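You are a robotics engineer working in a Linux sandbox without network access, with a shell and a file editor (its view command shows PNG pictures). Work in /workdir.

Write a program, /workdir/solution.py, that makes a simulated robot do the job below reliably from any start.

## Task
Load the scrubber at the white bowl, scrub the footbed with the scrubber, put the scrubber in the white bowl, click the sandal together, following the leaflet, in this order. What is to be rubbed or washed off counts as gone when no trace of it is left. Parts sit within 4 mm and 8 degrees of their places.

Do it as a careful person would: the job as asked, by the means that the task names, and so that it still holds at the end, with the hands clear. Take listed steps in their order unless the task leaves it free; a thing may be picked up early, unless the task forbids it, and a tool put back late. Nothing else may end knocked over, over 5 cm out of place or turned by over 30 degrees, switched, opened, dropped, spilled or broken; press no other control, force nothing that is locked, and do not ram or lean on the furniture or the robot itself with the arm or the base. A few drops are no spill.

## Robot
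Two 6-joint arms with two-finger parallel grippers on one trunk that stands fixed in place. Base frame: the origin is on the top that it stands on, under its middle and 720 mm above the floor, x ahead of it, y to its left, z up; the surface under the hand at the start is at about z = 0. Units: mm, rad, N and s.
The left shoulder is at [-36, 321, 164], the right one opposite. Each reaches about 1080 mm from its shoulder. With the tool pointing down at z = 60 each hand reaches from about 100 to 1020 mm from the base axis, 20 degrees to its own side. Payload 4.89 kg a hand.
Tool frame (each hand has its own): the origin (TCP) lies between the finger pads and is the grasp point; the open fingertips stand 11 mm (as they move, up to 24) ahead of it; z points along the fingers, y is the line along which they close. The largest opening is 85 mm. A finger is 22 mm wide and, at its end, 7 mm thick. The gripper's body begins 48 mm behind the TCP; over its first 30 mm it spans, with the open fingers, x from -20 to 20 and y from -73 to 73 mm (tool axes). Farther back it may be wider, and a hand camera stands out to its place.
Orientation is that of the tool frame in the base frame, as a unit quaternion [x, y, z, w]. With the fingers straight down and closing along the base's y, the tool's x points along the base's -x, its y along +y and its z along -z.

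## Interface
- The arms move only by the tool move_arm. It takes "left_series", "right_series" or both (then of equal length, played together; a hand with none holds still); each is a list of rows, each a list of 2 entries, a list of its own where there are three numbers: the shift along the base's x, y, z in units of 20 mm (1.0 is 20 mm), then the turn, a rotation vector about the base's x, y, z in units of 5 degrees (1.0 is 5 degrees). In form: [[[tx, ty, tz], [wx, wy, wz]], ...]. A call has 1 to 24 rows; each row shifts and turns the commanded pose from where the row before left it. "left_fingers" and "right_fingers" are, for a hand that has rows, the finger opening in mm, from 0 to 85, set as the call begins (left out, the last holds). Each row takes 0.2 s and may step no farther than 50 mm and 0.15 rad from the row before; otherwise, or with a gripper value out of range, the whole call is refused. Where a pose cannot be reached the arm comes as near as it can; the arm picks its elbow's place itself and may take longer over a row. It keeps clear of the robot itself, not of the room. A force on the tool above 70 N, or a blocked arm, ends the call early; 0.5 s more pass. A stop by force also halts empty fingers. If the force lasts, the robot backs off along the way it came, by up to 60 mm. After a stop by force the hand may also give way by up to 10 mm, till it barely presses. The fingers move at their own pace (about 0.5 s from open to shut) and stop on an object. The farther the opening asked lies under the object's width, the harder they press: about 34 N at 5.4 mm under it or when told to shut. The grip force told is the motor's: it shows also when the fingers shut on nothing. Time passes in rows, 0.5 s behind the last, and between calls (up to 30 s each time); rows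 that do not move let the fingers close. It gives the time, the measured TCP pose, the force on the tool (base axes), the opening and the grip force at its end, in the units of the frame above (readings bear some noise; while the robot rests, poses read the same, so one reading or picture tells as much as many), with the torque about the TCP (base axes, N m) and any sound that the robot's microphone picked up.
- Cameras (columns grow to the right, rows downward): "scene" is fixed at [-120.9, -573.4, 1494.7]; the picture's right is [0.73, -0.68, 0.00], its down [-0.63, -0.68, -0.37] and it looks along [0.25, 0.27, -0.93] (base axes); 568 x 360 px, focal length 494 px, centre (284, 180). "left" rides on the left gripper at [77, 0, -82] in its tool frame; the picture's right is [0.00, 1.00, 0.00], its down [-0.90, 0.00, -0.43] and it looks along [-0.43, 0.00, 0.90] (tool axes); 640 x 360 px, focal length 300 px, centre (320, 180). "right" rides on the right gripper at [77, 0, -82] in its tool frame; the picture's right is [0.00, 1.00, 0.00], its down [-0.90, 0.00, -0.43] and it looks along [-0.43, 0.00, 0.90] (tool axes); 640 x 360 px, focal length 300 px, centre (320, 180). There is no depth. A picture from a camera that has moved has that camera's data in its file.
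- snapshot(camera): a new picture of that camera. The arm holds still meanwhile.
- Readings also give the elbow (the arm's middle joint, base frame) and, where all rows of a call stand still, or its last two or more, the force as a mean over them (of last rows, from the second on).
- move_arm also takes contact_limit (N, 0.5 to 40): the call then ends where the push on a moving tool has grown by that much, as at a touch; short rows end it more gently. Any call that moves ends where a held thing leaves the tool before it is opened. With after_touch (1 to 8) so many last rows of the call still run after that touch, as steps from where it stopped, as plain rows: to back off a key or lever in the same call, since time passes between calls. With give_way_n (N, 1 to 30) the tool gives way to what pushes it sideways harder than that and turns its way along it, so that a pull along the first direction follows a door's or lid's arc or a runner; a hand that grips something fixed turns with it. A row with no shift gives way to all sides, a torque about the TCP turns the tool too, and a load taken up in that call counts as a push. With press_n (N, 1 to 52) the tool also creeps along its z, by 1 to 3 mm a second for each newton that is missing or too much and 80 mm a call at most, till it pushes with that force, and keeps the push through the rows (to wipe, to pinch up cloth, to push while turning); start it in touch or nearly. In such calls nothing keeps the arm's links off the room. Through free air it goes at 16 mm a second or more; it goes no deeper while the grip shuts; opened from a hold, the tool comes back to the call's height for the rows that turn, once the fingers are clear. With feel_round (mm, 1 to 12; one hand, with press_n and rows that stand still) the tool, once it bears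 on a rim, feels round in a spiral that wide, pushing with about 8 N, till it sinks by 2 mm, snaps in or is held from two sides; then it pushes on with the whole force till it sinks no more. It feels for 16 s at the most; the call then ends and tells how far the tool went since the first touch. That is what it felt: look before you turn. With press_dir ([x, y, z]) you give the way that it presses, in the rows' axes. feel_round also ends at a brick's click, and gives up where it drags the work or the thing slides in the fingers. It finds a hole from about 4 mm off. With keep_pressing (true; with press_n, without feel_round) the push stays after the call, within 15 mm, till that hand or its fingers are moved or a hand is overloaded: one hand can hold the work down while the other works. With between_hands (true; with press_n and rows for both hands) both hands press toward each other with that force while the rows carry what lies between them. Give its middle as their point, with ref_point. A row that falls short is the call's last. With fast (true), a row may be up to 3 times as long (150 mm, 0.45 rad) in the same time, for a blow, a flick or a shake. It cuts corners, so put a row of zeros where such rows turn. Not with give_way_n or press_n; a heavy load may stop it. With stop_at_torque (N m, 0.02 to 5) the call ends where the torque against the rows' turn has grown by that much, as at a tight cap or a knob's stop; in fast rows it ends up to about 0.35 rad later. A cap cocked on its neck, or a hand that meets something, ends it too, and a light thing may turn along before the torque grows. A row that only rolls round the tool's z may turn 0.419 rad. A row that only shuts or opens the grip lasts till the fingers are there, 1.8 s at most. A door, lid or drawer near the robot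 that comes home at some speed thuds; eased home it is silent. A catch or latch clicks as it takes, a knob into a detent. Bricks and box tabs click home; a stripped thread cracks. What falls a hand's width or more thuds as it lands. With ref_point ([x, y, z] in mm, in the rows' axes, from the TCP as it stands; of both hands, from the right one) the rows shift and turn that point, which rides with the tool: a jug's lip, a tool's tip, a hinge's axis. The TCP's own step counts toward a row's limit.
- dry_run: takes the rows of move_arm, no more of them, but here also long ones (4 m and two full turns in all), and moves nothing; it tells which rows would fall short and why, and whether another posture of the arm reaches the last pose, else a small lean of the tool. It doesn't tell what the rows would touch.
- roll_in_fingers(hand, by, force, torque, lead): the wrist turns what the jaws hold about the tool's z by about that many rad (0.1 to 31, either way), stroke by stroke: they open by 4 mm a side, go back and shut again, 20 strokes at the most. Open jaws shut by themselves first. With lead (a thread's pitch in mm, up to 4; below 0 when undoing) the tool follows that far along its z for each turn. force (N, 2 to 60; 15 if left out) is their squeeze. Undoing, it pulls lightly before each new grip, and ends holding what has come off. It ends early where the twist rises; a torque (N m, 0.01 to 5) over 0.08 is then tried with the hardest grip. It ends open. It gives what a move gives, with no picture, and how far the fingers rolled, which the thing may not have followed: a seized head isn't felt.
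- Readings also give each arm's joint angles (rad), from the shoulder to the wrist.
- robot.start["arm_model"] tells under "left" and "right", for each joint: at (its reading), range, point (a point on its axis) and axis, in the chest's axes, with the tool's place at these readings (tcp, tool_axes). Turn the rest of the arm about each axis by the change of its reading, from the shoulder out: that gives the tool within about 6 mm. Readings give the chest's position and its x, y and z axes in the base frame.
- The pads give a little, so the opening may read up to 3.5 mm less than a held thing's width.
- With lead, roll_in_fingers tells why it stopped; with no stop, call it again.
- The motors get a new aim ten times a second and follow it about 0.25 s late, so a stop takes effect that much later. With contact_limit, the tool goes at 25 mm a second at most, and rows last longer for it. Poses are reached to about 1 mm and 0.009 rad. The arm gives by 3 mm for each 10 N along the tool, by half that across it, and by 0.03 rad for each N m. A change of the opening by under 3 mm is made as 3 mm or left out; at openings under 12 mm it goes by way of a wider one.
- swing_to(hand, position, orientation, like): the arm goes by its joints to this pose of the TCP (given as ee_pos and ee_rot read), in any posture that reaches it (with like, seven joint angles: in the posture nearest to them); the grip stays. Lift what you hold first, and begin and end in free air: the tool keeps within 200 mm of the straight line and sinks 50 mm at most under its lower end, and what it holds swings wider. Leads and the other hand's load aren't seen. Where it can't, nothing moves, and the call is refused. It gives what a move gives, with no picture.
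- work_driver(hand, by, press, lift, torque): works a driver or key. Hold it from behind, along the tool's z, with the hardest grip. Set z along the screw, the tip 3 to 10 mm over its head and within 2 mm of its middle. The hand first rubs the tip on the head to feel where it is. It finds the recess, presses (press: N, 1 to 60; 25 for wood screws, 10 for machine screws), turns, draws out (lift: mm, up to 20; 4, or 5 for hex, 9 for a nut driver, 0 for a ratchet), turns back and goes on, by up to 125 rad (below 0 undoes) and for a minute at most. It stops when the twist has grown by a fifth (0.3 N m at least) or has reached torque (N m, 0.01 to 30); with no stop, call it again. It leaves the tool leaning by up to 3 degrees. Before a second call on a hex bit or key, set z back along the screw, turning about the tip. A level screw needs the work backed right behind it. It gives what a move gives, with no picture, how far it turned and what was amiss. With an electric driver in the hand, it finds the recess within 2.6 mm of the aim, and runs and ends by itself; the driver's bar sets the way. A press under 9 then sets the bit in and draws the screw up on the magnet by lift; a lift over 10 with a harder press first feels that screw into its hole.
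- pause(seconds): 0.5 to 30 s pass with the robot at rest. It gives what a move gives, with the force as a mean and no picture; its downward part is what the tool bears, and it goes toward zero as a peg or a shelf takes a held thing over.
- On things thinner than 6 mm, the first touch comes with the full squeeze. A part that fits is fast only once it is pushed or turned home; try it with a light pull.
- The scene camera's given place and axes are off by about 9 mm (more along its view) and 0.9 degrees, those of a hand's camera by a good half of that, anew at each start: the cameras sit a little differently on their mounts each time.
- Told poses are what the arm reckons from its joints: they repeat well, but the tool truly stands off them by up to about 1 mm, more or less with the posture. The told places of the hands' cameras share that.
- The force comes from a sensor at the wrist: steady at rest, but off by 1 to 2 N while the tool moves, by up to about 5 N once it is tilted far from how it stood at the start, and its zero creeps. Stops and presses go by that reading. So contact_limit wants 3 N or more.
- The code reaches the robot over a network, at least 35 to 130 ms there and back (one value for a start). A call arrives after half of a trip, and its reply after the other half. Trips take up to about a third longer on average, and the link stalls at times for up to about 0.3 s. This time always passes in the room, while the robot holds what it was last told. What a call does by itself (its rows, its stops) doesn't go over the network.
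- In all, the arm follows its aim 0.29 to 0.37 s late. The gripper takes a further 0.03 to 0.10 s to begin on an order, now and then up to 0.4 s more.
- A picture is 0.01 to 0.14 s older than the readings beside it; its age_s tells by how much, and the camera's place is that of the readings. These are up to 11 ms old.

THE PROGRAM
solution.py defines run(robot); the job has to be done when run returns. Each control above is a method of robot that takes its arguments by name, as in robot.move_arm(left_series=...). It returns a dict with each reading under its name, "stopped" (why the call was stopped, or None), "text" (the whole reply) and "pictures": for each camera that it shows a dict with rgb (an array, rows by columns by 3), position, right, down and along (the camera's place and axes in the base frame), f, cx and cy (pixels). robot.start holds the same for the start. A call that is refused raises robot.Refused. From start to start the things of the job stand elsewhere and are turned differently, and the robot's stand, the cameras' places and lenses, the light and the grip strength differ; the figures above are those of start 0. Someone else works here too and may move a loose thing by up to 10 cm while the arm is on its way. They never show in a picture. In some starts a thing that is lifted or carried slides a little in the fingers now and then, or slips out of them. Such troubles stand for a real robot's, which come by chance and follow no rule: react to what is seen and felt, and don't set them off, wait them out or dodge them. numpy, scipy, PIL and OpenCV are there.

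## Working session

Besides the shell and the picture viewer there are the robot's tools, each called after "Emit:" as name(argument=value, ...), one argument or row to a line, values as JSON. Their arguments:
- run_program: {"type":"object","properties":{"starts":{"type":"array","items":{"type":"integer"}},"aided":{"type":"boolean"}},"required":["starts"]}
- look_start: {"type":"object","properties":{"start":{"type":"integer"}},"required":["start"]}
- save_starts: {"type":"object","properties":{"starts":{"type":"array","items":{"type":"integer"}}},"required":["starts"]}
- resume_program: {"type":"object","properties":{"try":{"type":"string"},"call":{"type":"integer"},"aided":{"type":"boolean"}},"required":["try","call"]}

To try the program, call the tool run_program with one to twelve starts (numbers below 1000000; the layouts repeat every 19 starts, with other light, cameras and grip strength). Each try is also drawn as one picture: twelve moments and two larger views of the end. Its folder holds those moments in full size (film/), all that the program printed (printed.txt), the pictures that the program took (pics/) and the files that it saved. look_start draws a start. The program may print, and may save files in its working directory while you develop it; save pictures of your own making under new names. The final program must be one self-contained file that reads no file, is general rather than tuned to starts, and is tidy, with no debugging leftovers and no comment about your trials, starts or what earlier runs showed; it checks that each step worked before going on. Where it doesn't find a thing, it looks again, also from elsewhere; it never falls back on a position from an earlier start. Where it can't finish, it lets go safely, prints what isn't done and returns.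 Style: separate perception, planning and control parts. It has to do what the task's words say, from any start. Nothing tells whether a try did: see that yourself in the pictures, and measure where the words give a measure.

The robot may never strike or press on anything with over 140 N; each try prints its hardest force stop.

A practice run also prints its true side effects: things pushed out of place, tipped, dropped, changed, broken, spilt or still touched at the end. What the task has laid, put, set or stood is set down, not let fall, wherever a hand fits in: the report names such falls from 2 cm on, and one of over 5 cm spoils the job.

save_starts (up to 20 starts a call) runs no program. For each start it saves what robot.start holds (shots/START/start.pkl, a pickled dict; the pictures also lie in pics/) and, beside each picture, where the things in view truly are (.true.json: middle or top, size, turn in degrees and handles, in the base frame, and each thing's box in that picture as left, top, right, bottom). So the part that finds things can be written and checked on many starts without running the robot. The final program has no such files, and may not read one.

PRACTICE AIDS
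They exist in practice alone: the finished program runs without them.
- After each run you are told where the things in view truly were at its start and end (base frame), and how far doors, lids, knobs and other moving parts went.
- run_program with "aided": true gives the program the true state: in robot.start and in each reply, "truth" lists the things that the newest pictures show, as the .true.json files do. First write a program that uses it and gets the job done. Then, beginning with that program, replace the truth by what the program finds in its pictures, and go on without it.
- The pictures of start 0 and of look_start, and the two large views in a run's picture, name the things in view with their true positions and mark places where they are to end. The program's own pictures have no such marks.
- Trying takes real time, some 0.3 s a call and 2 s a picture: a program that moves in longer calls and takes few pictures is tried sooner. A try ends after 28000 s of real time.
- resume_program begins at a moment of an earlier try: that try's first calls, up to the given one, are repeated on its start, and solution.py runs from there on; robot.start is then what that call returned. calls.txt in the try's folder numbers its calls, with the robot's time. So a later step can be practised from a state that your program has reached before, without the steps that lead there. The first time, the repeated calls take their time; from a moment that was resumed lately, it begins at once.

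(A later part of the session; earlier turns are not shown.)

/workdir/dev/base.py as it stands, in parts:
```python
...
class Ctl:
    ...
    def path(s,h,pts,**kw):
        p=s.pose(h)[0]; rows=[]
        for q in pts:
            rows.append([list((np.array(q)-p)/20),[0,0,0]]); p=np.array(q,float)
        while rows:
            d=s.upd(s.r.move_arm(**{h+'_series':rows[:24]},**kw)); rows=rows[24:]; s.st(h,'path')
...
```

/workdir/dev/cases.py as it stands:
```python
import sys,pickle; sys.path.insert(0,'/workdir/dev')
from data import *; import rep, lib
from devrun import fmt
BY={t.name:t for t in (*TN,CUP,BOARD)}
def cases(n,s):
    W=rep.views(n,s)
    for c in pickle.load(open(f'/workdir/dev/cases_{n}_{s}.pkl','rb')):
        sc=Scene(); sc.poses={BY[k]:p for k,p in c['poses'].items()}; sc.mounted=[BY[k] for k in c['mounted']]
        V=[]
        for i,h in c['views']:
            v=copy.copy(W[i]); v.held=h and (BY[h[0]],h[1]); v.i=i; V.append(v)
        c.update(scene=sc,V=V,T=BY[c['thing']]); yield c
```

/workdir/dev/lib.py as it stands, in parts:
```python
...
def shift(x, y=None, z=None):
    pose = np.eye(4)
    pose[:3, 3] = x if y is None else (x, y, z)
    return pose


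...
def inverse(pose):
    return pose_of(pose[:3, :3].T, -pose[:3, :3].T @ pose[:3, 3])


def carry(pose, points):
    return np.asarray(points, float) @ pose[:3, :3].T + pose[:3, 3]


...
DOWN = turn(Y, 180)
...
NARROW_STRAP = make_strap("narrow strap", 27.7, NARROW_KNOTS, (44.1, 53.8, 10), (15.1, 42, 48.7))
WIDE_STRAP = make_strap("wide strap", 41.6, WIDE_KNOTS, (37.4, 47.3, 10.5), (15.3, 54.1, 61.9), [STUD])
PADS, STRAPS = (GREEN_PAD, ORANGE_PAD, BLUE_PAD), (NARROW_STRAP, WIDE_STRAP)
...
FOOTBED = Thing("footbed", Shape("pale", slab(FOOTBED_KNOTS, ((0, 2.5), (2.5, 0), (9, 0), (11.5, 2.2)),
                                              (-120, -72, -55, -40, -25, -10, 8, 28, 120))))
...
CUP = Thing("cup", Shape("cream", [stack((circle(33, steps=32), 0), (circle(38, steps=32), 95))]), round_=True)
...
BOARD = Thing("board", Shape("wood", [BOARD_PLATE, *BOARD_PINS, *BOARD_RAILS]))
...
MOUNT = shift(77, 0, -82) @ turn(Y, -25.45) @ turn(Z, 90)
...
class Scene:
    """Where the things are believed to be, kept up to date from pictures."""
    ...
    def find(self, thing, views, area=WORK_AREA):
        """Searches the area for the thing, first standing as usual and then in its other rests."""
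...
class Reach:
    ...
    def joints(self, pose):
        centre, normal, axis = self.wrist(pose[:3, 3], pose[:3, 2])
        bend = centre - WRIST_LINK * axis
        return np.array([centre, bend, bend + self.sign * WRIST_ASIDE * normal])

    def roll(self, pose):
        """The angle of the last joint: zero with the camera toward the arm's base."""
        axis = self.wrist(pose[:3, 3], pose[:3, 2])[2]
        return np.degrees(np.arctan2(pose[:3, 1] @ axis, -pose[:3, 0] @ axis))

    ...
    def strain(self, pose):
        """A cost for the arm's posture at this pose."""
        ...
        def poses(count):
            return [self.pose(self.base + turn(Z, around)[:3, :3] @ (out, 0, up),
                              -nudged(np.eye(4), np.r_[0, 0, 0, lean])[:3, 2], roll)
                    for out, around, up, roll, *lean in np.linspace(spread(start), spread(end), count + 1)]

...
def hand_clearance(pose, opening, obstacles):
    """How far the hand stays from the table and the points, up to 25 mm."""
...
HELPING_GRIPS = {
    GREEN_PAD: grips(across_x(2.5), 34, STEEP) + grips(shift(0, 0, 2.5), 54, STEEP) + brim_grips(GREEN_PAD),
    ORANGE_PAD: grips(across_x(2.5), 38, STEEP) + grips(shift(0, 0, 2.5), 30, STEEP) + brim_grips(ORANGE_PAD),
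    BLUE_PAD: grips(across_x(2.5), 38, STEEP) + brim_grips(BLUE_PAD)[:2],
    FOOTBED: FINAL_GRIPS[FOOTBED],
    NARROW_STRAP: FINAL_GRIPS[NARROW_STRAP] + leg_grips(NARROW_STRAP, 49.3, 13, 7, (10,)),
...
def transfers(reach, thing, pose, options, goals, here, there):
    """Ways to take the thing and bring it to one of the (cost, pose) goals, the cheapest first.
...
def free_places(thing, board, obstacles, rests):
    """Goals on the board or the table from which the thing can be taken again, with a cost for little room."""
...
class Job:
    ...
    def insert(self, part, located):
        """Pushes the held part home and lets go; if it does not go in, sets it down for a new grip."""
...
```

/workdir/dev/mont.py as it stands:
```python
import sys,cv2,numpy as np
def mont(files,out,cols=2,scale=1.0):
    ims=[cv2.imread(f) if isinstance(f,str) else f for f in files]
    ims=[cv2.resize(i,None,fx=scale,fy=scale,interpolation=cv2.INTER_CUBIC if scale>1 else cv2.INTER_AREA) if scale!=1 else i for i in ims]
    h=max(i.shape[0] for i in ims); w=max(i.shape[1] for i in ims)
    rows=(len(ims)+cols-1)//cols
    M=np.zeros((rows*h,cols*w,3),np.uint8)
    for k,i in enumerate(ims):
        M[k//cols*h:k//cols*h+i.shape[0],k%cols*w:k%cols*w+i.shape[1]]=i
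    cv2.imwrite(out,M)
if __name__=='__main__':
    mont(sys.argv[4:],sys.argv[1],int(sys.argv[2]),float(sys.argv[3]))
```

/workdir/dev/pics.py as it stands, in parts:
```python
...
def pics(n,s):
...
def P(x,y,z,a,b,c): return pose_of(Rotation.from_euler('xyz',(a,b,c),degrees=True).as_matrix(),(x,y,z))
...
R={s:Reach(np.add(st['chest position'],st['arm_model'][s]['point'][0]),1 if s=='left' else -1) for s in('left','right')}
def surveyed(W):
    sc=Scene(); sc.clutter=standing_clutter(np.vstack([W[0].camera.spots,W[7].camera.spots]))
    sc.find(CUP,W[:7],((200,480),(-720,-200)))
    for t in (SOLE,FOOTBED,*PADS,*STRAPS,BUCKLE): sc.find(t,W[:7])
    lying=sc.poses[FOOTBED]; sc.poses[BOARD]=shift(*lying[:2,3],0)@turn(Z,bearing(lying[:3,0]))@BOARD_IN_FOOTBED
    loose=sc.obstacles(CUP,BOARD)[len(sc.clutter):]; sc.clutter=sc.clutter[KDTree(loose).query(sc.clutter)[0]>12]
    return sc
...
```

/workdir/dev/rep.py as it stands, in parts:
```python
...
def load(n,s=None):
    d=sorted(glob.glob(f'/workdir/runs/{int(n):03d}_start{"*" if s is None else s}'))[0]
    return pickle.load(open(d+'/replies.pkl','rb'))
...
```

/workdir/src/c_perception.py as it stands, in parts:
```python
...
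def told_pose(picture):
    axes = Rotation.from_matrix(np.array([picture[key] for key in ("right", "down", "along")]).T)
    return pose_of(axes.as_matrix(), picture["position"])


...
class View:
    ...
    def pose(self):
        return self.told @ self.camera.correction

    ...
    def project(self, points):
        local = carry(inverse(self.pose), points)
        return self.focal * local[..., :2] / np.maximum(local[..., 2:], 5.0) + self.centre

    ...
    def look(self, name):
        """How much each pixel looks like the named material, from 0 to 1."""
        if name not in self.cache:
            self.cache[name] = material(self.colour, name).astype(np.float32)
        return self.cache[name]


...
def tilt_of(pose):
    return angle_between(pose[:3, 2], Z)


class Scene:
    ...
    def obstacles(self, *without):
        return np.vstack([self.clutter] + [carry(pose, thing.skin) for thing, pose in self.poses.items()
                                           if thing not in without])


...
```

View /workdir/v/m.png

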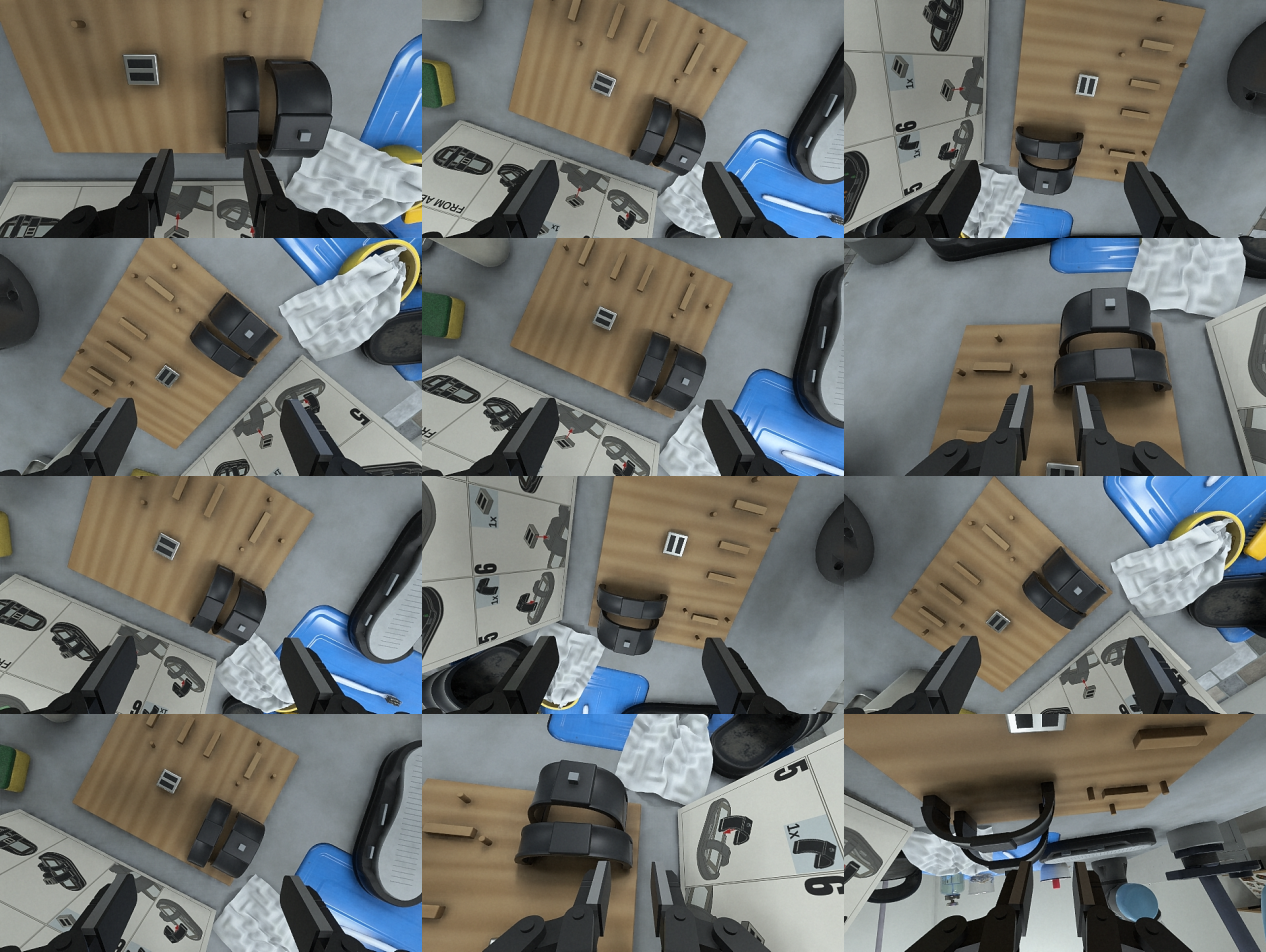

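```bash
cd /workdir && sed -n 80,140p dev/devrun.py; cat dev/cfg.py; sed -n 268,312p runs/032_start242/calls.txt | tr '\n' ';'; cat dev/rep.py | head -30
```

```text
    lib.Job.steps=lambda self:[s for s in steps(self) if not any(w in s[0] for w in cfg.SKIP)]
    try: (main or lib.run)(rec)
    except BaseException: out(traceback.format_exc()); print(traceback.format_exc()[-500:])
    out('real',time.time()-t,'cpu',time.process_time())
    pickle.dump((rec.start,rec.log),open('replies.pkl','wb'))
SKIP=['scrub']
MAXSB=8
STARTS=[]
QUEUE=[]
268 406.0 s snapshot;269 409.8 s move_arm;270 410.8 s move_arm;271 410.9 s snapshot;272 411.1 s dry_run;273 412.7 s move_arm;274 413.7 s move_arm;275 413.8 s snapshot;276 414.0 s dry_run;277 416.9 s move_arm;278 417.8 s move_arm;279 418.0 s snapshot;280 418.1 s dry_run;281 422.7 s move_arm;282 423.7 s move_arm;283 423.8 s snapshot;284 424.0 s dry_run;285 426.8 s move_arm;286 427.7 s move_arm;287 427.9 s snapshot;288 432.1 s dry_run;289 432.2 s dry_run;290 436.4 s move_arm;291 437.3 s move_arm;292 437.5 s snapshot;293 438.5 s move_arm;294 440.1 s move_arm;295 441.6 s move_arm;296 442.8 s move_arm;297 443.0 s dry_run;298 447.1 s move_arm;299 448.1 s move_arm;300 448.2 s snapshot;301 448.4 s dry_run;302 451.2 s move_arm;303 452.1 s move_arm;304 452.3 s snapshot;305 452.4 s dry_run;306 457.0 s move_arm;307 458.0 s move_arm;308 458.1 s snapshot;309 458.3 s dry_run;310 461.1 s move_arm;311 462.0 s move_arm;312 462.2 s snapshot;import pickle,sys,glob
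sys.path.insert(0,'/workdir/dev')
import numpy as np
def load(n,s=None):
    d=sorted(glob.glob(f'/workdir/runs/{int(n):03d}_start{"*" if s is None else s}'))[0]
    return pickle.load(open(d+'/replies.pkl','rb'))
if __name__=='__main__':
    n,_,s=sys.argv[1].partition(':')
    st,log=load(n,s or None)
    for k in range(int(sys.argv[2]),min(len(log),int(sys.argv[3]))+1):
        name,kw,d=log[k-1]
        side='left' if 'left_series' in kw else 'right'
        if name=='move_arm':
            print(k,name,len(kw[side+'_series']),{a:b for a,b in kw.items() if 'series' not in a},d[side+'_ee_pos'],'F',d[side+'_contact_force'],'w',d[side+'_grip_width'],d[side+'_gripper_force'],d['stopped'])
        elif name=='dry_run': print(k,name,d['text'][:400])
        else: print(k,name)
def views(n,s=None):
    """all views of a recorded run, with calibrated cameras"""
    import lib
    st,log=load(n,s); cams={h:lib.Camera(lib.pose_of(lib.Rotation.from_quat(st[h+'_ee_rot']).as_matrix(),st[h+'_ee_pos']),st['pictures'][h]) for h in('left','right')}; W=[]; op={h:st[h+'_grip_width'] for h in cams}
    for k,(name,kw,d) in enumerate(log):
        if name=='snapshot':
            h=kw['camera']; v=lib.View(cams[h],d['pictures'][h],op[h]); v.hand=h; v.call=k+1; v.truth={t['name']:t for t in d.get('truth',[]) or []}; W.append(v)
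        elif 'left_grip_width' in d: op={h:d[h+'_grip_width'] for h in cams}
    import os
    f=f'/workdir/dev/cal_{n}_{s}.pkl'
    if not os.path.exists(f):
        for h in cams: lib.calibrate(cams[h],[w for w in W if w.hand==h][:7])
        pickle.dump({h:(c.correction,c.grey) for h,c in cams.items()},open(f,'wb'))
    for h,c in pickle.load(open(f,'rb')).items(): cams[h].correction,cams[h].grey=c
```

```bash
cd /workdir && cat > dev/x4.py <<'E'
import sys; sys.path.insert(0,'/workdir/dev')
from pics import *
W=pics(32,242); sc=surveyed(W); V={w.call:w for w in W}
sc.poses.pop(FOOTBED)
for t in PADS: sc.poses.pop(t)
sc.poses[NARROW_STRAP]=P(382.6,-253.3,8,0,0,92.9)
pickle.dump(({t.name:p for t,p in sc.poses.items()},sc.clutter),open('/tmp/s242.pkl','wb'))
t=NARROW_STRAP
goals=free_places(t,sc.poses[BOARD],sc.obstacles(t),t.rests[:1])
f=transfers(R['right'],t,sc.poses[t],HELPING_GRIPS[t],goals,sc.obstacles(t),sc.obstacles(t))
skin=carry(sc.poses[t],t.skin); seen=set()
for x in f:
    tool=x.pose@x.grip.tool; k=(tool.round().tobytes(),x.grip.opening)
    if k in seen: continue
    seen.add(k)
    print(round(x.cost,1),x.grip.opening,fmt(tool),[round(hand_clearance(shift(b*x.approach)@tool,x.grip.opening,skin),1) for b in (0,8,14,20,30,40,55,70)],'straight',[round(hand_clearance(tool@shift(0,0,-b),x.grip.opening,skin),1) for b in (0,8,14,20,30,40,55,70)])
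t=WIDE_STRAP
goals=free_places(t,sc.poses[BOARD],sc.obstacles(t),t.rests[:1])
f=transfers(R['right'],t,sc.poses[t],HELPING_GRIPS[t],goals,sc.obstacles(t),sc.obstacles(t))
skin=carry(sc.poses[t],t.skin); seen=set(); print('wide')
for x in f:
    tool=x.pose@x.grip.tool; k=(tool.round().tobytes(),x.grip.opening)
    if k in seen: continue
    seen.add(k)
    print(round(x.cost,1),x.grip.opening,fmt(tool),[round(hand_clearance(shift(b*x.approach)@tool,x.grip.opening,skin),1) for b in (0,8,14,20,30,40,55,70)])
E
python3 dev/x4.py
```

```text
4.8 25.5 (336.4 -277.3 36.9 | -169.6 -47.5 85.2) [np.float64(1.8), np.float64(-1.4), np.float64(-3.3), np.float64(-3.3), np.float64(-1.8), np.float64(6.0), np.float64(16.7), np.float64(25.0)] straight [np.float64(1.8), np.float64(1.8), np.float64(1.8), np.float64(1.8), np.float64(3.9), np.float64(9.5), np.float64(21.5), np.float64(25.0)]
4.9 25.5 (431.0 -272.6 36.9 | 169.6 -47.5 100.6) [np.float64(1.2), np.float64(-1.2), np.float64(-3.3), np.float64(-3.4), np.float64(-1.5), np.float64(5.7), np.float64(17.3), np.float64(25.0)] straight [np.float64(1.2), np.float64(1.2), np.float64(1.2), np.float64(1.2), np.float64(3.8), np.float64(9.2), np.float64(21.6), np.float64(25.0)]
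7.9 25.5 (431.0 -272.6 36.9 | -169.6 47.5 -79.4) [np.float64(1.2), np.float64(-1.2), np.float64(-3.3), np.float64(-3.4), np.float64(-1.5), np.float64(5.7), np.float64(17.3), np.float64(25.0)] straight [np.float64(1.2), np.float64(1.2), np.float64(1.2), np.float64(1.2), np.float64(3.8), np.float64(9.2), np.float64(21.6), np.float64(25.0)]
8.0 25.5 (336.4 -277.3 36.9 | 169.6 47.5 -94.8) [np.float64(1.8), np.float64(-1.4), np.float64(-3.3), np.float64(-3.3), np.float64(-1.8), np.float64(6.0), np.float64(16.7), np.float64(25.0)] straight [np.float64(1.8), np.float64(1.8), np.float64(1.8), np.float64(1.8), np.float64(3.9), np.float64(9.5), np.float64(21.5), np.float64(25.0)]
wide
5.9 25.5 (338.2 -179.7 39.7 | 177.0 -48.0 -88.1) [np.float64(2.8), np.float64(2.6), np.float64(0.1), np.float64(-1.2), np.float64(-2.5), np.float64(0.9), np.float64(11.0), np.float64(24.4)]
5.9 25.5 (421.5 -180.2 39.7 | -177.0 -48.0 -92.5) [np.float64(3.0), np.float64(2.4), np.float64(0.3), np.float64(-1.2), np.float64(-2.7), np.float64(0.9), np.float64(11.0), np.float64(24.4)]
6.9 17.5 (338.2 -179.7 39.7 | 177.0 -48.0 -88.1) [np.float64(1.4), np.float64(0.0), np.float64(-1.5), np.float64(-2.3), np.float64(-3.0), np.float64(1.8), np.float64(12.2), np.float64(24.4)]
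6.9 17.5 (421.5 -180.2 39.7 | -177.0 -48.0 -92.5) [np.float64(1.3), np.float64(0.0), np.float64(-1.5), np.float64(-2.5), np.float64(-2.9), np.float64(1.8), np.float64(10.9), np.float64(24.3)]
7.1 25.5 (421.5 -180.2 39.7 | 177.0 48.0 87.5) [np.float64(3.0), np.float64(2.4), np.float64(0.3), np.float64(-1.2), np.float64(-2.7), np.float64(0.9), np.float64(11.0), np.float64(24.4)]
7.6 25.5 (338.2 -179.7 39.7 | -177.0 48.0 91.9) [np.float64(2.8), np.float64(2.6), np.float64(0.1), np.float64(-1.2), np.float64(-2.5), np.float64(0.9), np.float64(11.0), np.float64(24.4)]
8.1 17.5 (421.5 -180.2 39.7 | 177.0 48.0 87.5) [np.float64(1.3), np.float64(0.0), np.float64(-1.5), np.float64(-2.5), np.float64(-2.9), np.float64(1.8), np.float64(10.9), np.float64(24.3)]
8.6 17.5 (338.2 -179.7 39.7 | -177.0 48.0 91.9) [np.float64(1.4), np.float64(0.0), np.float64(-1.5), np.float64(-2.3), np.float64(-3.0), np.float64(1.8), np.float64(12.2), np.float64(24.4)]
```

```bash
cd /workdir && cat > dev/x5.py <<'E'
import sys,glob,json,os; sys.path.insert(0,'/workdir/dev')
from pics import *
n,s,a,b=map(int,sys.argv[1:5])
d=f'/workdir/runs/{n:03d}_start{s}/'
calls=[l.split() for l in open(d+'calls.txt') if l[0].isdigit()]
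files=[f for f in sorted(glob.glob(d+'pics/*.json')) if 'true' not in f and not os.path.basename(f).startswith('000')]
k=0; last=0; line=[]
for c in calls:
    t=float(c[1])
    if c[3]=='snapshot':
        p=json.load(open(files[k])); name=os.path.basename(files[k])[:-5]; k+=1
        if a<=int(c[0])<=b: print(' '.join(line),'| call',c[0],f'{t:.0f}s',name,' '.join(f'{x:.0f}' for x in (told_pose(p)@inverse(MOUNT))[:3,3]), 'tilt %.0f'%tilt_of(told_pose(p)@inverse(MOUNT)@DOWN))
        line=[]
    else: line.append('d' if c[3]=='dry_run' else f'{t-last:.1f}')
    last=t
E
echo 237; python3 dev/x5.py 32 237 320 403; echo 240; python3 dev/x5.py 32 240 330 439; echo 238; python3 dev/x5.py 32 238 40 190
```

```text
237
1.0 1.7 2.0 1.3 1.0 1.8 1.8 1.0 | call 327 488s 367_right 212 -105 161 tilt 0
d d 3.3 0.9 | call 332 497s 373_right 205 -50 173 tilt 0
1.5 0.9 | call 335 499s 376_right 220 -159 175 tilt 0
2.7 0.9 | call 338 503s 379_right 354 -417 104 tilt 2
1.0 2.8 1.7 1.8 1.6 d 1.4 0.9 | call 347 514s 388_right 309 -419 221 tilt 6
d 2.8 1.1 | call 351 519s 392_right 341 -462 221 tilt 5
d 4.6 1.0 | call 355 524s 397_right 342 -377 221 tilt 5
d 2.9 0.9 | call 359 528s 401_right 387 -419 224 tilt 25
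d d 3.2 1.0 | call 364 538s 406_right 205 -50 174 tilt 0
1.4 1.0 | call 367 541s 409_right 220 -158 175 tilt 0
2.3 1.0 | call 370 544s 412_right 371 -343 104 tilt 3
1.1 2.7 1.8 1.8 1.0 | call 376 553s 419_right 368 -346 79 tilt 0
d 2.6 1.0 | call 380 557s 423_right 212 -104 132 tilt 1
1.1 1.8 1.9 1.4 1.0 2.2 1.8 1.0 | call 389 569s 432_right 212 -104 185 tilt 1
d 2.2 1.0 | call 393 572s 436_right 206 -120 185 tilt 5
d 2.8 1.0 | call 397 576s 440_right 230 -115 186 tilt 5
d 4.6 1.0 | call 401 582s 445_right 196 -99 185 tilt 5
240
d d 1.1 0.9 | call 332 473s 371_right 190 -65 175 tilt 0
1.4 0.9 | call 335 475s 374_right 290 -108 175 tilt 0
2.8 0.9 | call 338 479s 377_right 364 -401 103 tilt 2
0.9 2.7 1.7 1.7 0.9 | call 344 487s 383_right 365 -405 78 tilt 0
d 3.0 0.9 | call 348 491s 387_right 241 -86 130 tilt 0
1.0 1.7 2.0 1.3 0.9 1.5 1.1 0.9 | call 357 502s 397_right 191 -64 173 tilt 0
1.4 0.9 | call 360 504s 400_right 291 -108 173 tilt 0
1.2 0.9 | call 363 506s 403_right 241 -86 129 tilt 0
1.0 1.7 1.9 1.3 0.9 0.9 1.5 d 2.8 0.9 | call 374 520s 414_right 438 -293 60 tilt 1
1.0 1.6 1.7 1.9 1.5 d d 2.5 0.9 | call 384 535s 425_right 190 -64 174 tilt 0
1.3 0.9 | call 387 537s 428_right 291 -107 174 tilt 0
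2.7 0.9 | call 390 541s 431_right 437 -293 104 tilt 0
0.9 2.7 1.7 1.7 0.9 | call 396 549s 437_right 437 -292 78 tilt 0
d 2.8 0.9 | call 400 553s 442_right 241 -85 131 tilt 0
1.2 1.5 1.9 1.3 0.9 1.6 1.1 0.9 | call 409 563s 451_right 190 -64 174 tilt 0
1.3 0.9 | call 412 566s 454_right 291 -107 174 tilt 0
1.2 0.9 | call 415 568s 457_right 241 -85 128 tilt 1
1.0 0.9 1.4 2.0 1.2 0.9 1.7 1.7 0.9 | call 425 579s 467_right 241 -87 184 tilt 1
d 1.6 0.9 | call 429 582s 472_right 227 -102 185 tilt 5
d 2.7 0.9 | call 433 586s 476_right 252 -97 185 tilt 6
d 4.5 0.9 | call 437 591s 480_right 216 -80 185 tilt 5
238
3.2 0.9 | call 42 60s 052_left 318 -300 225 tilt 10
3.0 1.0 | call 45 64s 056_left 340 -280 205 tilt 15
d d d d 3.6 0.9 | call 52 81s 064_left 215 111 140 tilt 30
1.1 2.8 1.7 1.8 1.0 | call 58 90s 072_left 233 105 116 tilt 30
d d d d d d d 2.6 1.0 | call 68 94s 083_left 252 212 162 tilt 29
1.2 4.0 4.8 d 4.5 0.9 | call 75 110s 092_left 248 -326 199 tilt 29
1.5 1.7 5.5 5.6 5.6 5.6 1.3 1.4 1.6 d d d d d d 5.8 1.0 | call 93 147s 114_left 284 269 163 tilt 30
1.1 4.0 4.8 d 4.1 1.0 | call 100 162s 122_left 247 -327 199 tilt 30
1.4 1.7 5.6 5.6 5.5 5.6 1.4 1.4 1.5 d d d d d d 5.6 1.0 | call 118 200s 144_left 284 268 163 tilt 30
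1.0 4.0 4.8 d 4.4 0.9 | call 125 215s 152_left 248 -328 200 tilt 30
1.4 1.7 5.5 5.6 5.6 5.6 1.4 1.4 0.9 | call 135 244s 164_left 236 -497 133 tilt 30
d d d d d d 5.6 1.0 0.9 | call 145 253s 174_left 284 268 162 tilt 31
1.3 4.0 4.6 d 4.2 1.0 | call 152 268s 183_left 247 -329 198 tilt 31
2.1 1.6 5.6 5.6 5.6 5.5 1.4 1.4 1.0 | call 162 298s 194_left 250 -301 134 tilt 30
1.6 4.6 d d d d 3.8 1.0 | call 171 310s 204_right 279 -398 149 tilt 25
d d d 2.0 1.0 | call 177 313s 210_right 284 -363 142 tilt 36
1.5 3.3 d d d d d d 2.2 0.9 | call 188 322s 222_left 253 211 162 tilt 30
```

```bash
cd /workdir && python3 dev/x5.py 32 239 170 330
```

```text
1.3 1.0 | call 170 265s 200_right 299 -157 101 tilt 0
3.0 0.9 | call 173 269s 203_right 211 70 95 tilt 0
1.0 2.8 1.7 1.8 0.9 | call 179 277s 209_right 210 69 71 tilt 0
d 3.2 1.0 | call 183 282s 214_right 259 -119 61 tilt 1
1.1 1.7 1.9 1.0 1.8 1.7 1.0 | call 191 292s 222_right 259 -118 110 tilt 1
d d 1.5 1.0 | call 196 297s 228_right 170 -34 99 tilt 0
1.3 1.0 | call 199 300s 231_right 251 -109 100 tilt 0
3.1 0.9 | call 202 304s 234_right 361 -488 104 tilt 1
1.1 2.8 1.9 1.8 0.9 | call 208 312s 241_right 360 -489 79 tilt 0
d 4.0 1.0 | call 212 317s 245_right 210 -72 63 tilt 0
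1.1 1.0 1.6 2.0 0.9 1.8 1.8 0.9 | call 221 329s 254_right 210 -72 116 tilt 0
d d 1.4 0.9 | call 226 334s 260_right 126 10 99 tilt 0
1.4 0.9 | call 229 337s 263_right 205 -66 99 tilt 0
4.3 1.0 | call 232 342s 266_right 385 -587 96 tilt 16
1.0 1.6 d d 4.8 1.0 | call 239 353s 274_right 126 9 99 tilt 0
1.4 1.0 | call 242 356s 277_right 205 -66 99 tilt 0
4.3 1.0 | call 245 361s 280_right 386 -587 97 tilt 16
1.0 1.0 1.6 1.0 d 2.4 1.0 | call 253 369s 288_right 345 -545 221 tilt 6
d 2.8 0.9 | call 257 373s 293_right 358 -597 221 tilt 5
d 4.6 0.9 | call 261 378s 297_right 392 -519 221 tilt 5
d 2.8 1.0 | call 265 382s 301_right 416 -576 223 tilt 26
d d 4.7 1.0 | call 270 392s 307_right 126 9 99 tilt 0
1.3 1.0 | call 273 394s 310_right 205 -67 99 tilt 0
4.7 0.9 | call 276 400s 313_right 384 -587 96 tilt 16
1.0 2.5 1.8 1.8 1.0 | call 282 408s 319_right 385 -568 75 tilt 16
d 5.2 1.0 | call 286 414s 324_right 167 -29 60 tilt 1
1.1 1.9 1.9 1.0 1.8 1.7 1.0 | call 294 424s 332_right 167 -28 110 tilt 1
3.3 3.2 d d 3.2 0.9 | call 301 435s 340_left 233 -17 109 tilt 0
1.4 0.9 | call 304 438s 343_left 158 -96 110 tilt 0
2.3 0.9 | call 307 441s 346_left 260 -368 109 tilt 4
1.0 2.8 2.8 1.8 1.0 | call 313 450s 352_left 267 -372 84 tilt 0
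d 2.8 0.9 | call 317 454s 356_left 196 -58 69 tilt 0
1.0 2.0 1.9 1.0 1.8 1.7 1.0 | call 325 465s 365_left 196 -58 119 tilt 0
```

```bash
cd /workdir && python3 dev/mont.py v/m.png 2 1 runs/032_start239/pics/{266,280,293,319}_right.png; python3 - <<'E'
import sys,json; sys.path.insert(0,'/workdir/dev')
from pics import *
for c in (266,280,313,319):
    p=json.load(open(f'/workdir/runs/032_start239/pics/{c}_right.json')); t=told_pose(p)@inverse(MOUNT)
    print(c,fmt(t),'roll',R['right'].roll(t),R['right'].strain(t),R['right'].joints(t).round())
E
```

```text
266 (385.2 -587.3 96.2 | 177.1 -16.0 103.3) roll 22.078484960306778 0.65401051766043 [[ 389. -655.  328.]
 [ 331. -577.  352.]
 [ 229. -651.  352.]]
280 (386.5 -586.6 96.8 | 176.8 -15.9 103.2) roll 22.354876709359356 0.6518000292834112 [[ 388. -654.  329.]
 [ 331. -576.  352.]
 [ 229. -651.  352.]]
313 (384.4 -587.2 95.5 | -178.9 -15.8 86.1) roll 38.46685675152356 0.7213559833957746 [[ 384. -653.  328.]
 [ 328. -574.  351.]
 [ 224. -648.  351.]]
319 (385.3 -568.3 74.6 | -178.9 -15.6 86.5) roll 40.00361850872615 0.7217779215589184 [[ 386. -634.  308.]
 [ 326. -556.  329.]
 [ 226. -634.  329.]]
```

View /workdir/v/m.png

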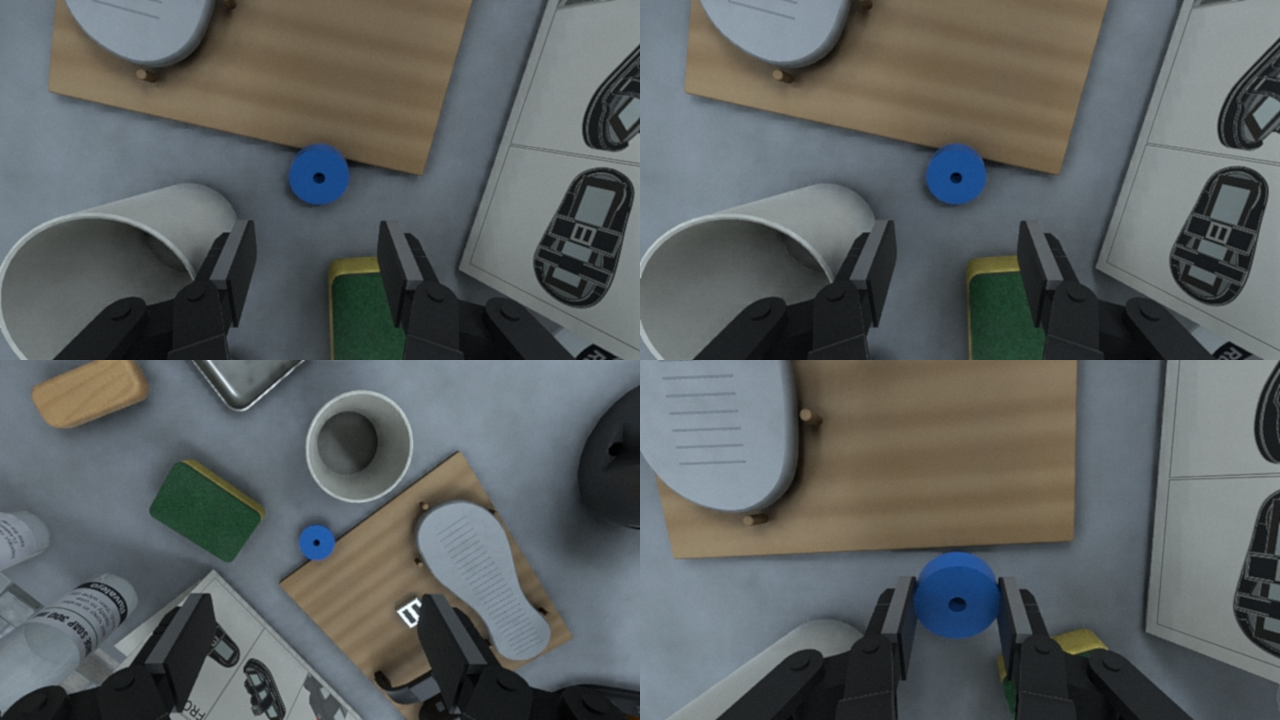

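```bash
cd /workdir && cat > dev/x6.py <<'E'
import sys,glob,json,os; sys.path.insert(0,'/workdir/dev')
from pics import *
import lib
from multiprocessing import Pool
def survey_views(n,s):
    f=f'/tmp/sv_{n}_{s}.pkl'
    if os.path.exists(f): return pickle.load(open(f,'rb'))
    W=pics(n,s)[:14]
    for w in W: w.cache={}
    pickle.dump(W,open(f,'wb')); return W
JOBS=[(24,s) for s in range(200,210)]+[(28,s) for s in range(210,222)]+[(31,s) for s in range(222,234)]+[(32,s) for s in range(234,246)]
def one(a):
    W=survey_views(*a); sc=Scene(); seen=[]; o=lib.is_clear
    lib.is_clear=lambda fit,s:(seen.append(fit),o(fit,s))[1]
    r=sc.find(CUP,W[:7],((200,480),(-720,-200))); lib.is_clear=o
    return f'{a} {r} {fmt(seen[-1])}'
if __name__=='__main__':
    with Pool(2) as p:
        for r in p.imap(one,JOBS): print(r,flush=True)
E
timeout 570 python3 dev/x6.py
```

```text
(24, 200) True [sup 0.70 n206 (309.9 -621.8 3.1 | -0.0 -0.0 -2.9)]
(24, 201) True [sup 0.84 n145 (310.3 -620.8 2.4 | -0.0 -0.0 2.7)]
(24, 202) True [sup 0.79 n172 (310.7 -621.8 2.4 | -0.0 -0.0 1.6)]
(24, 203) True [sup 0.91 n85 (308.3 -672.7 0.3 | -0.0 -0.0 -1.5)]
(24, 204) True [sup 0.75 n264 (309.4 -570.0 4.7 | -0.0 0.0 1.8)]
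(24, 205) True [sup 0.64 n263 (310.5 -569.4 3.5 | -0.0 0.0 32.7)]
(24, 206) True [sup 0.72 n264 (310.9 -571.0 4.8 | -0.0 0.0 18.1)]
(24, 207) True [sup 0.77 n262 (310.8 -571.2 4.5 | -0.0 0.0 20.2)]
(24, 208) True [sup 0.76 n270 (309.4 -569.1 4.6 | -0.0 -0.0 -15.1)]
(24, 209) True [sup 0.75 n260 (310.6 -570.6 4.8 | -0.0 0.0 8.5)]
(28, 210) True [sup 0.78 n171 (308.4 -621.3 2.1 | -0.0 -0.0 -2.5)]
(28, 211) True [sup 0.70 n267 (311.1 -568.4 3.3 | -0.0 -0.0 -24.6)]
(28, 212) True [sup 0.75 n273 (310.9 -570.0 3.8 | -0.0 -0.0 3.4)]
(28, 213) True [sup 0.77 n256 (308.9 -570.7 4.1 | -0.0 0.0 14.1)]
(28, 214) True [sup 0.72 n267 (309.5 -568.8 5.1 | -0.0 0.0 7.5)]
(28, 215) True [sup 0.74 n261 (311.1 -569.9 4.8 | -0.0 -0.0 5.6)]
(28, 216) True [sup 0.72 n273 (309.8 -570.3 3.8 | -0.0 0.0 -15.3)]
(28, 217) True [sup 0.76 n260 (310.2 -571.6 3.9 | -0.0 0.0 8.6)]
(28, 218) True [sup 0.71 n265 (311.2 -569.5 5.1 | -0.0 0.0 -10.6)]
(28, 219) True [sup 0.74 n184 (309.9 -620.5 2.0 | -0.0 -0.0 -7.1)]
(28, 220) True [sup 0.69 n210 (309.3 -620.8 2.6 | -0.0 -0.0 -10.4)]
(28, 221) True [sup 0.65 n209 (310.3 -621.3 2.5 | -0.0 0.0 -2.6)]
(31, 222) True [sup 0.92 n84 (309.2 -673.9 1.4 | -0.0 -0.0 -8.2)]
(31, 223) True [sup 0.74 n262 (309.6 -570.8 5.1 | -0.0 0.0 13.6)]
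(31, 224) True [sup 0.71 n262 (310.7 -570.2 5.4 | -0.0 0.0 -15.7)]
(31, 225) True [sup 0.73 n265 (310.1 -569.4 3.9 | -0.0 0.0 19.6)]
(31, 226) True [sup 0.68 n266 (310.9 -571.1 4.0 | -0.0 0.0 -2.2)]
(31, 227) True [sup 0.74 n264 (308.8 -569.7 4.6 | -0.0 0.0 17.3)]
(31, 228) True [sup 0.69 n265 (311.1 -569.7 4.3 | -0.0 0.0 -15.1)]
(31, 229) True [sup 0.71 n195 (310.3 -620.1 3.0 | -0.0 -0.0 8.6)]
(31, 230) True [sup 0.74 n265 (310.1 -569.9 3.3 | -0.0 0.0 -5.7)]
(31, 231) True [sup 0.75 n267 (309.8 -569.2 3.9 | -0.0 0.0 6.5)]
(31, 232) True [sup 0.75 n269 (310.1 -570.4 4.4 | -0.0 0.0 -12.5)]
(31, 233) True [sup 0.77 n270 (309.6 -571.2 3.4 | -0.0 0.0 12.2)]
(32, 234) True [sup 0.67 n262 (310.1 -571.0 3.9 | -0.0 0.0 -3.4)]
(32, 235) True [sup 0.71 n267 (311.2 -569.4 5.0 | -0.0 0.0 38.9)]
(32, 236) True [sup 0.71 n263 (310.8 -569.8 4.4 | -0.0 0.0 19.8)]
(32, 237) True [sup 0.76 n271 (310.5 -569.1 4.7 | -0.0 -0.0 -19.3)]
(32, 238) True [sup 0.68 n205 (309.3 -621.4 2.2 | -0.0 0.0 8.9)]
(32, 239) False [sup 0.26 n105 (298.2 -638.1 -0.1 | -0.0 -0.0 6.4)]
(32, 240) True [sup 0.72 n197 (309.1 -620.5 2.9 | -0.0 0.0 0.5)]
(32, 241) True [sup 0.95 n82 (310.5 -673.2 0.6 | -0.0 -0.0 0.9)]
(32, 242) True [sup 0.73 n265 (309.6 -569.8 4.6 | -0.0 0.0 37.1)]
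(32, 243) True [sup 0.73 n267 (310.2 -569.4 4.6 | -0.0 0.0 23.0)]
(32, 244) True [sup 0.76 n268 (310.5 -570.1 4.8 | -0.0 -0.0 -1.5)]
(32, 245) True [sup 0.74 n269 (310.8 -569.9 5.0 | -0.0 -0.0 -15.0)]
```

```bash
cd /workdir && cat > dev/x7.py <<'E'
import sys; sys.path.insert(0,'/workdir/dev')
from x6 import *
from mont import mont
ims=[]
for a in ((32,239),(32,241)):
  W=survey_views(*a); print(W[0].camera.grey)
  for v in W[:7]:
    c=v.project(np.array([310,-620 if a[1]==239 else -670,60.]))
    if -60<c[0]<700 and -60<c[1]<420 and len(ims)<15:
        g=lambda n:cv2.cvtColor((v.look(n)*255).astype(np.uint8),cv2.COLOR_GRAY2BGR)
        ims+=[v.rgb[...,::-1].copy(),g('cream'),g('white')]
mont(ims,'v/m.png',3,0.6)
E
python3 dev/x7.py
```

```text
[108.375      119.68390805 128.94103194]
[123.50993377 126.82       122.67555556]
```

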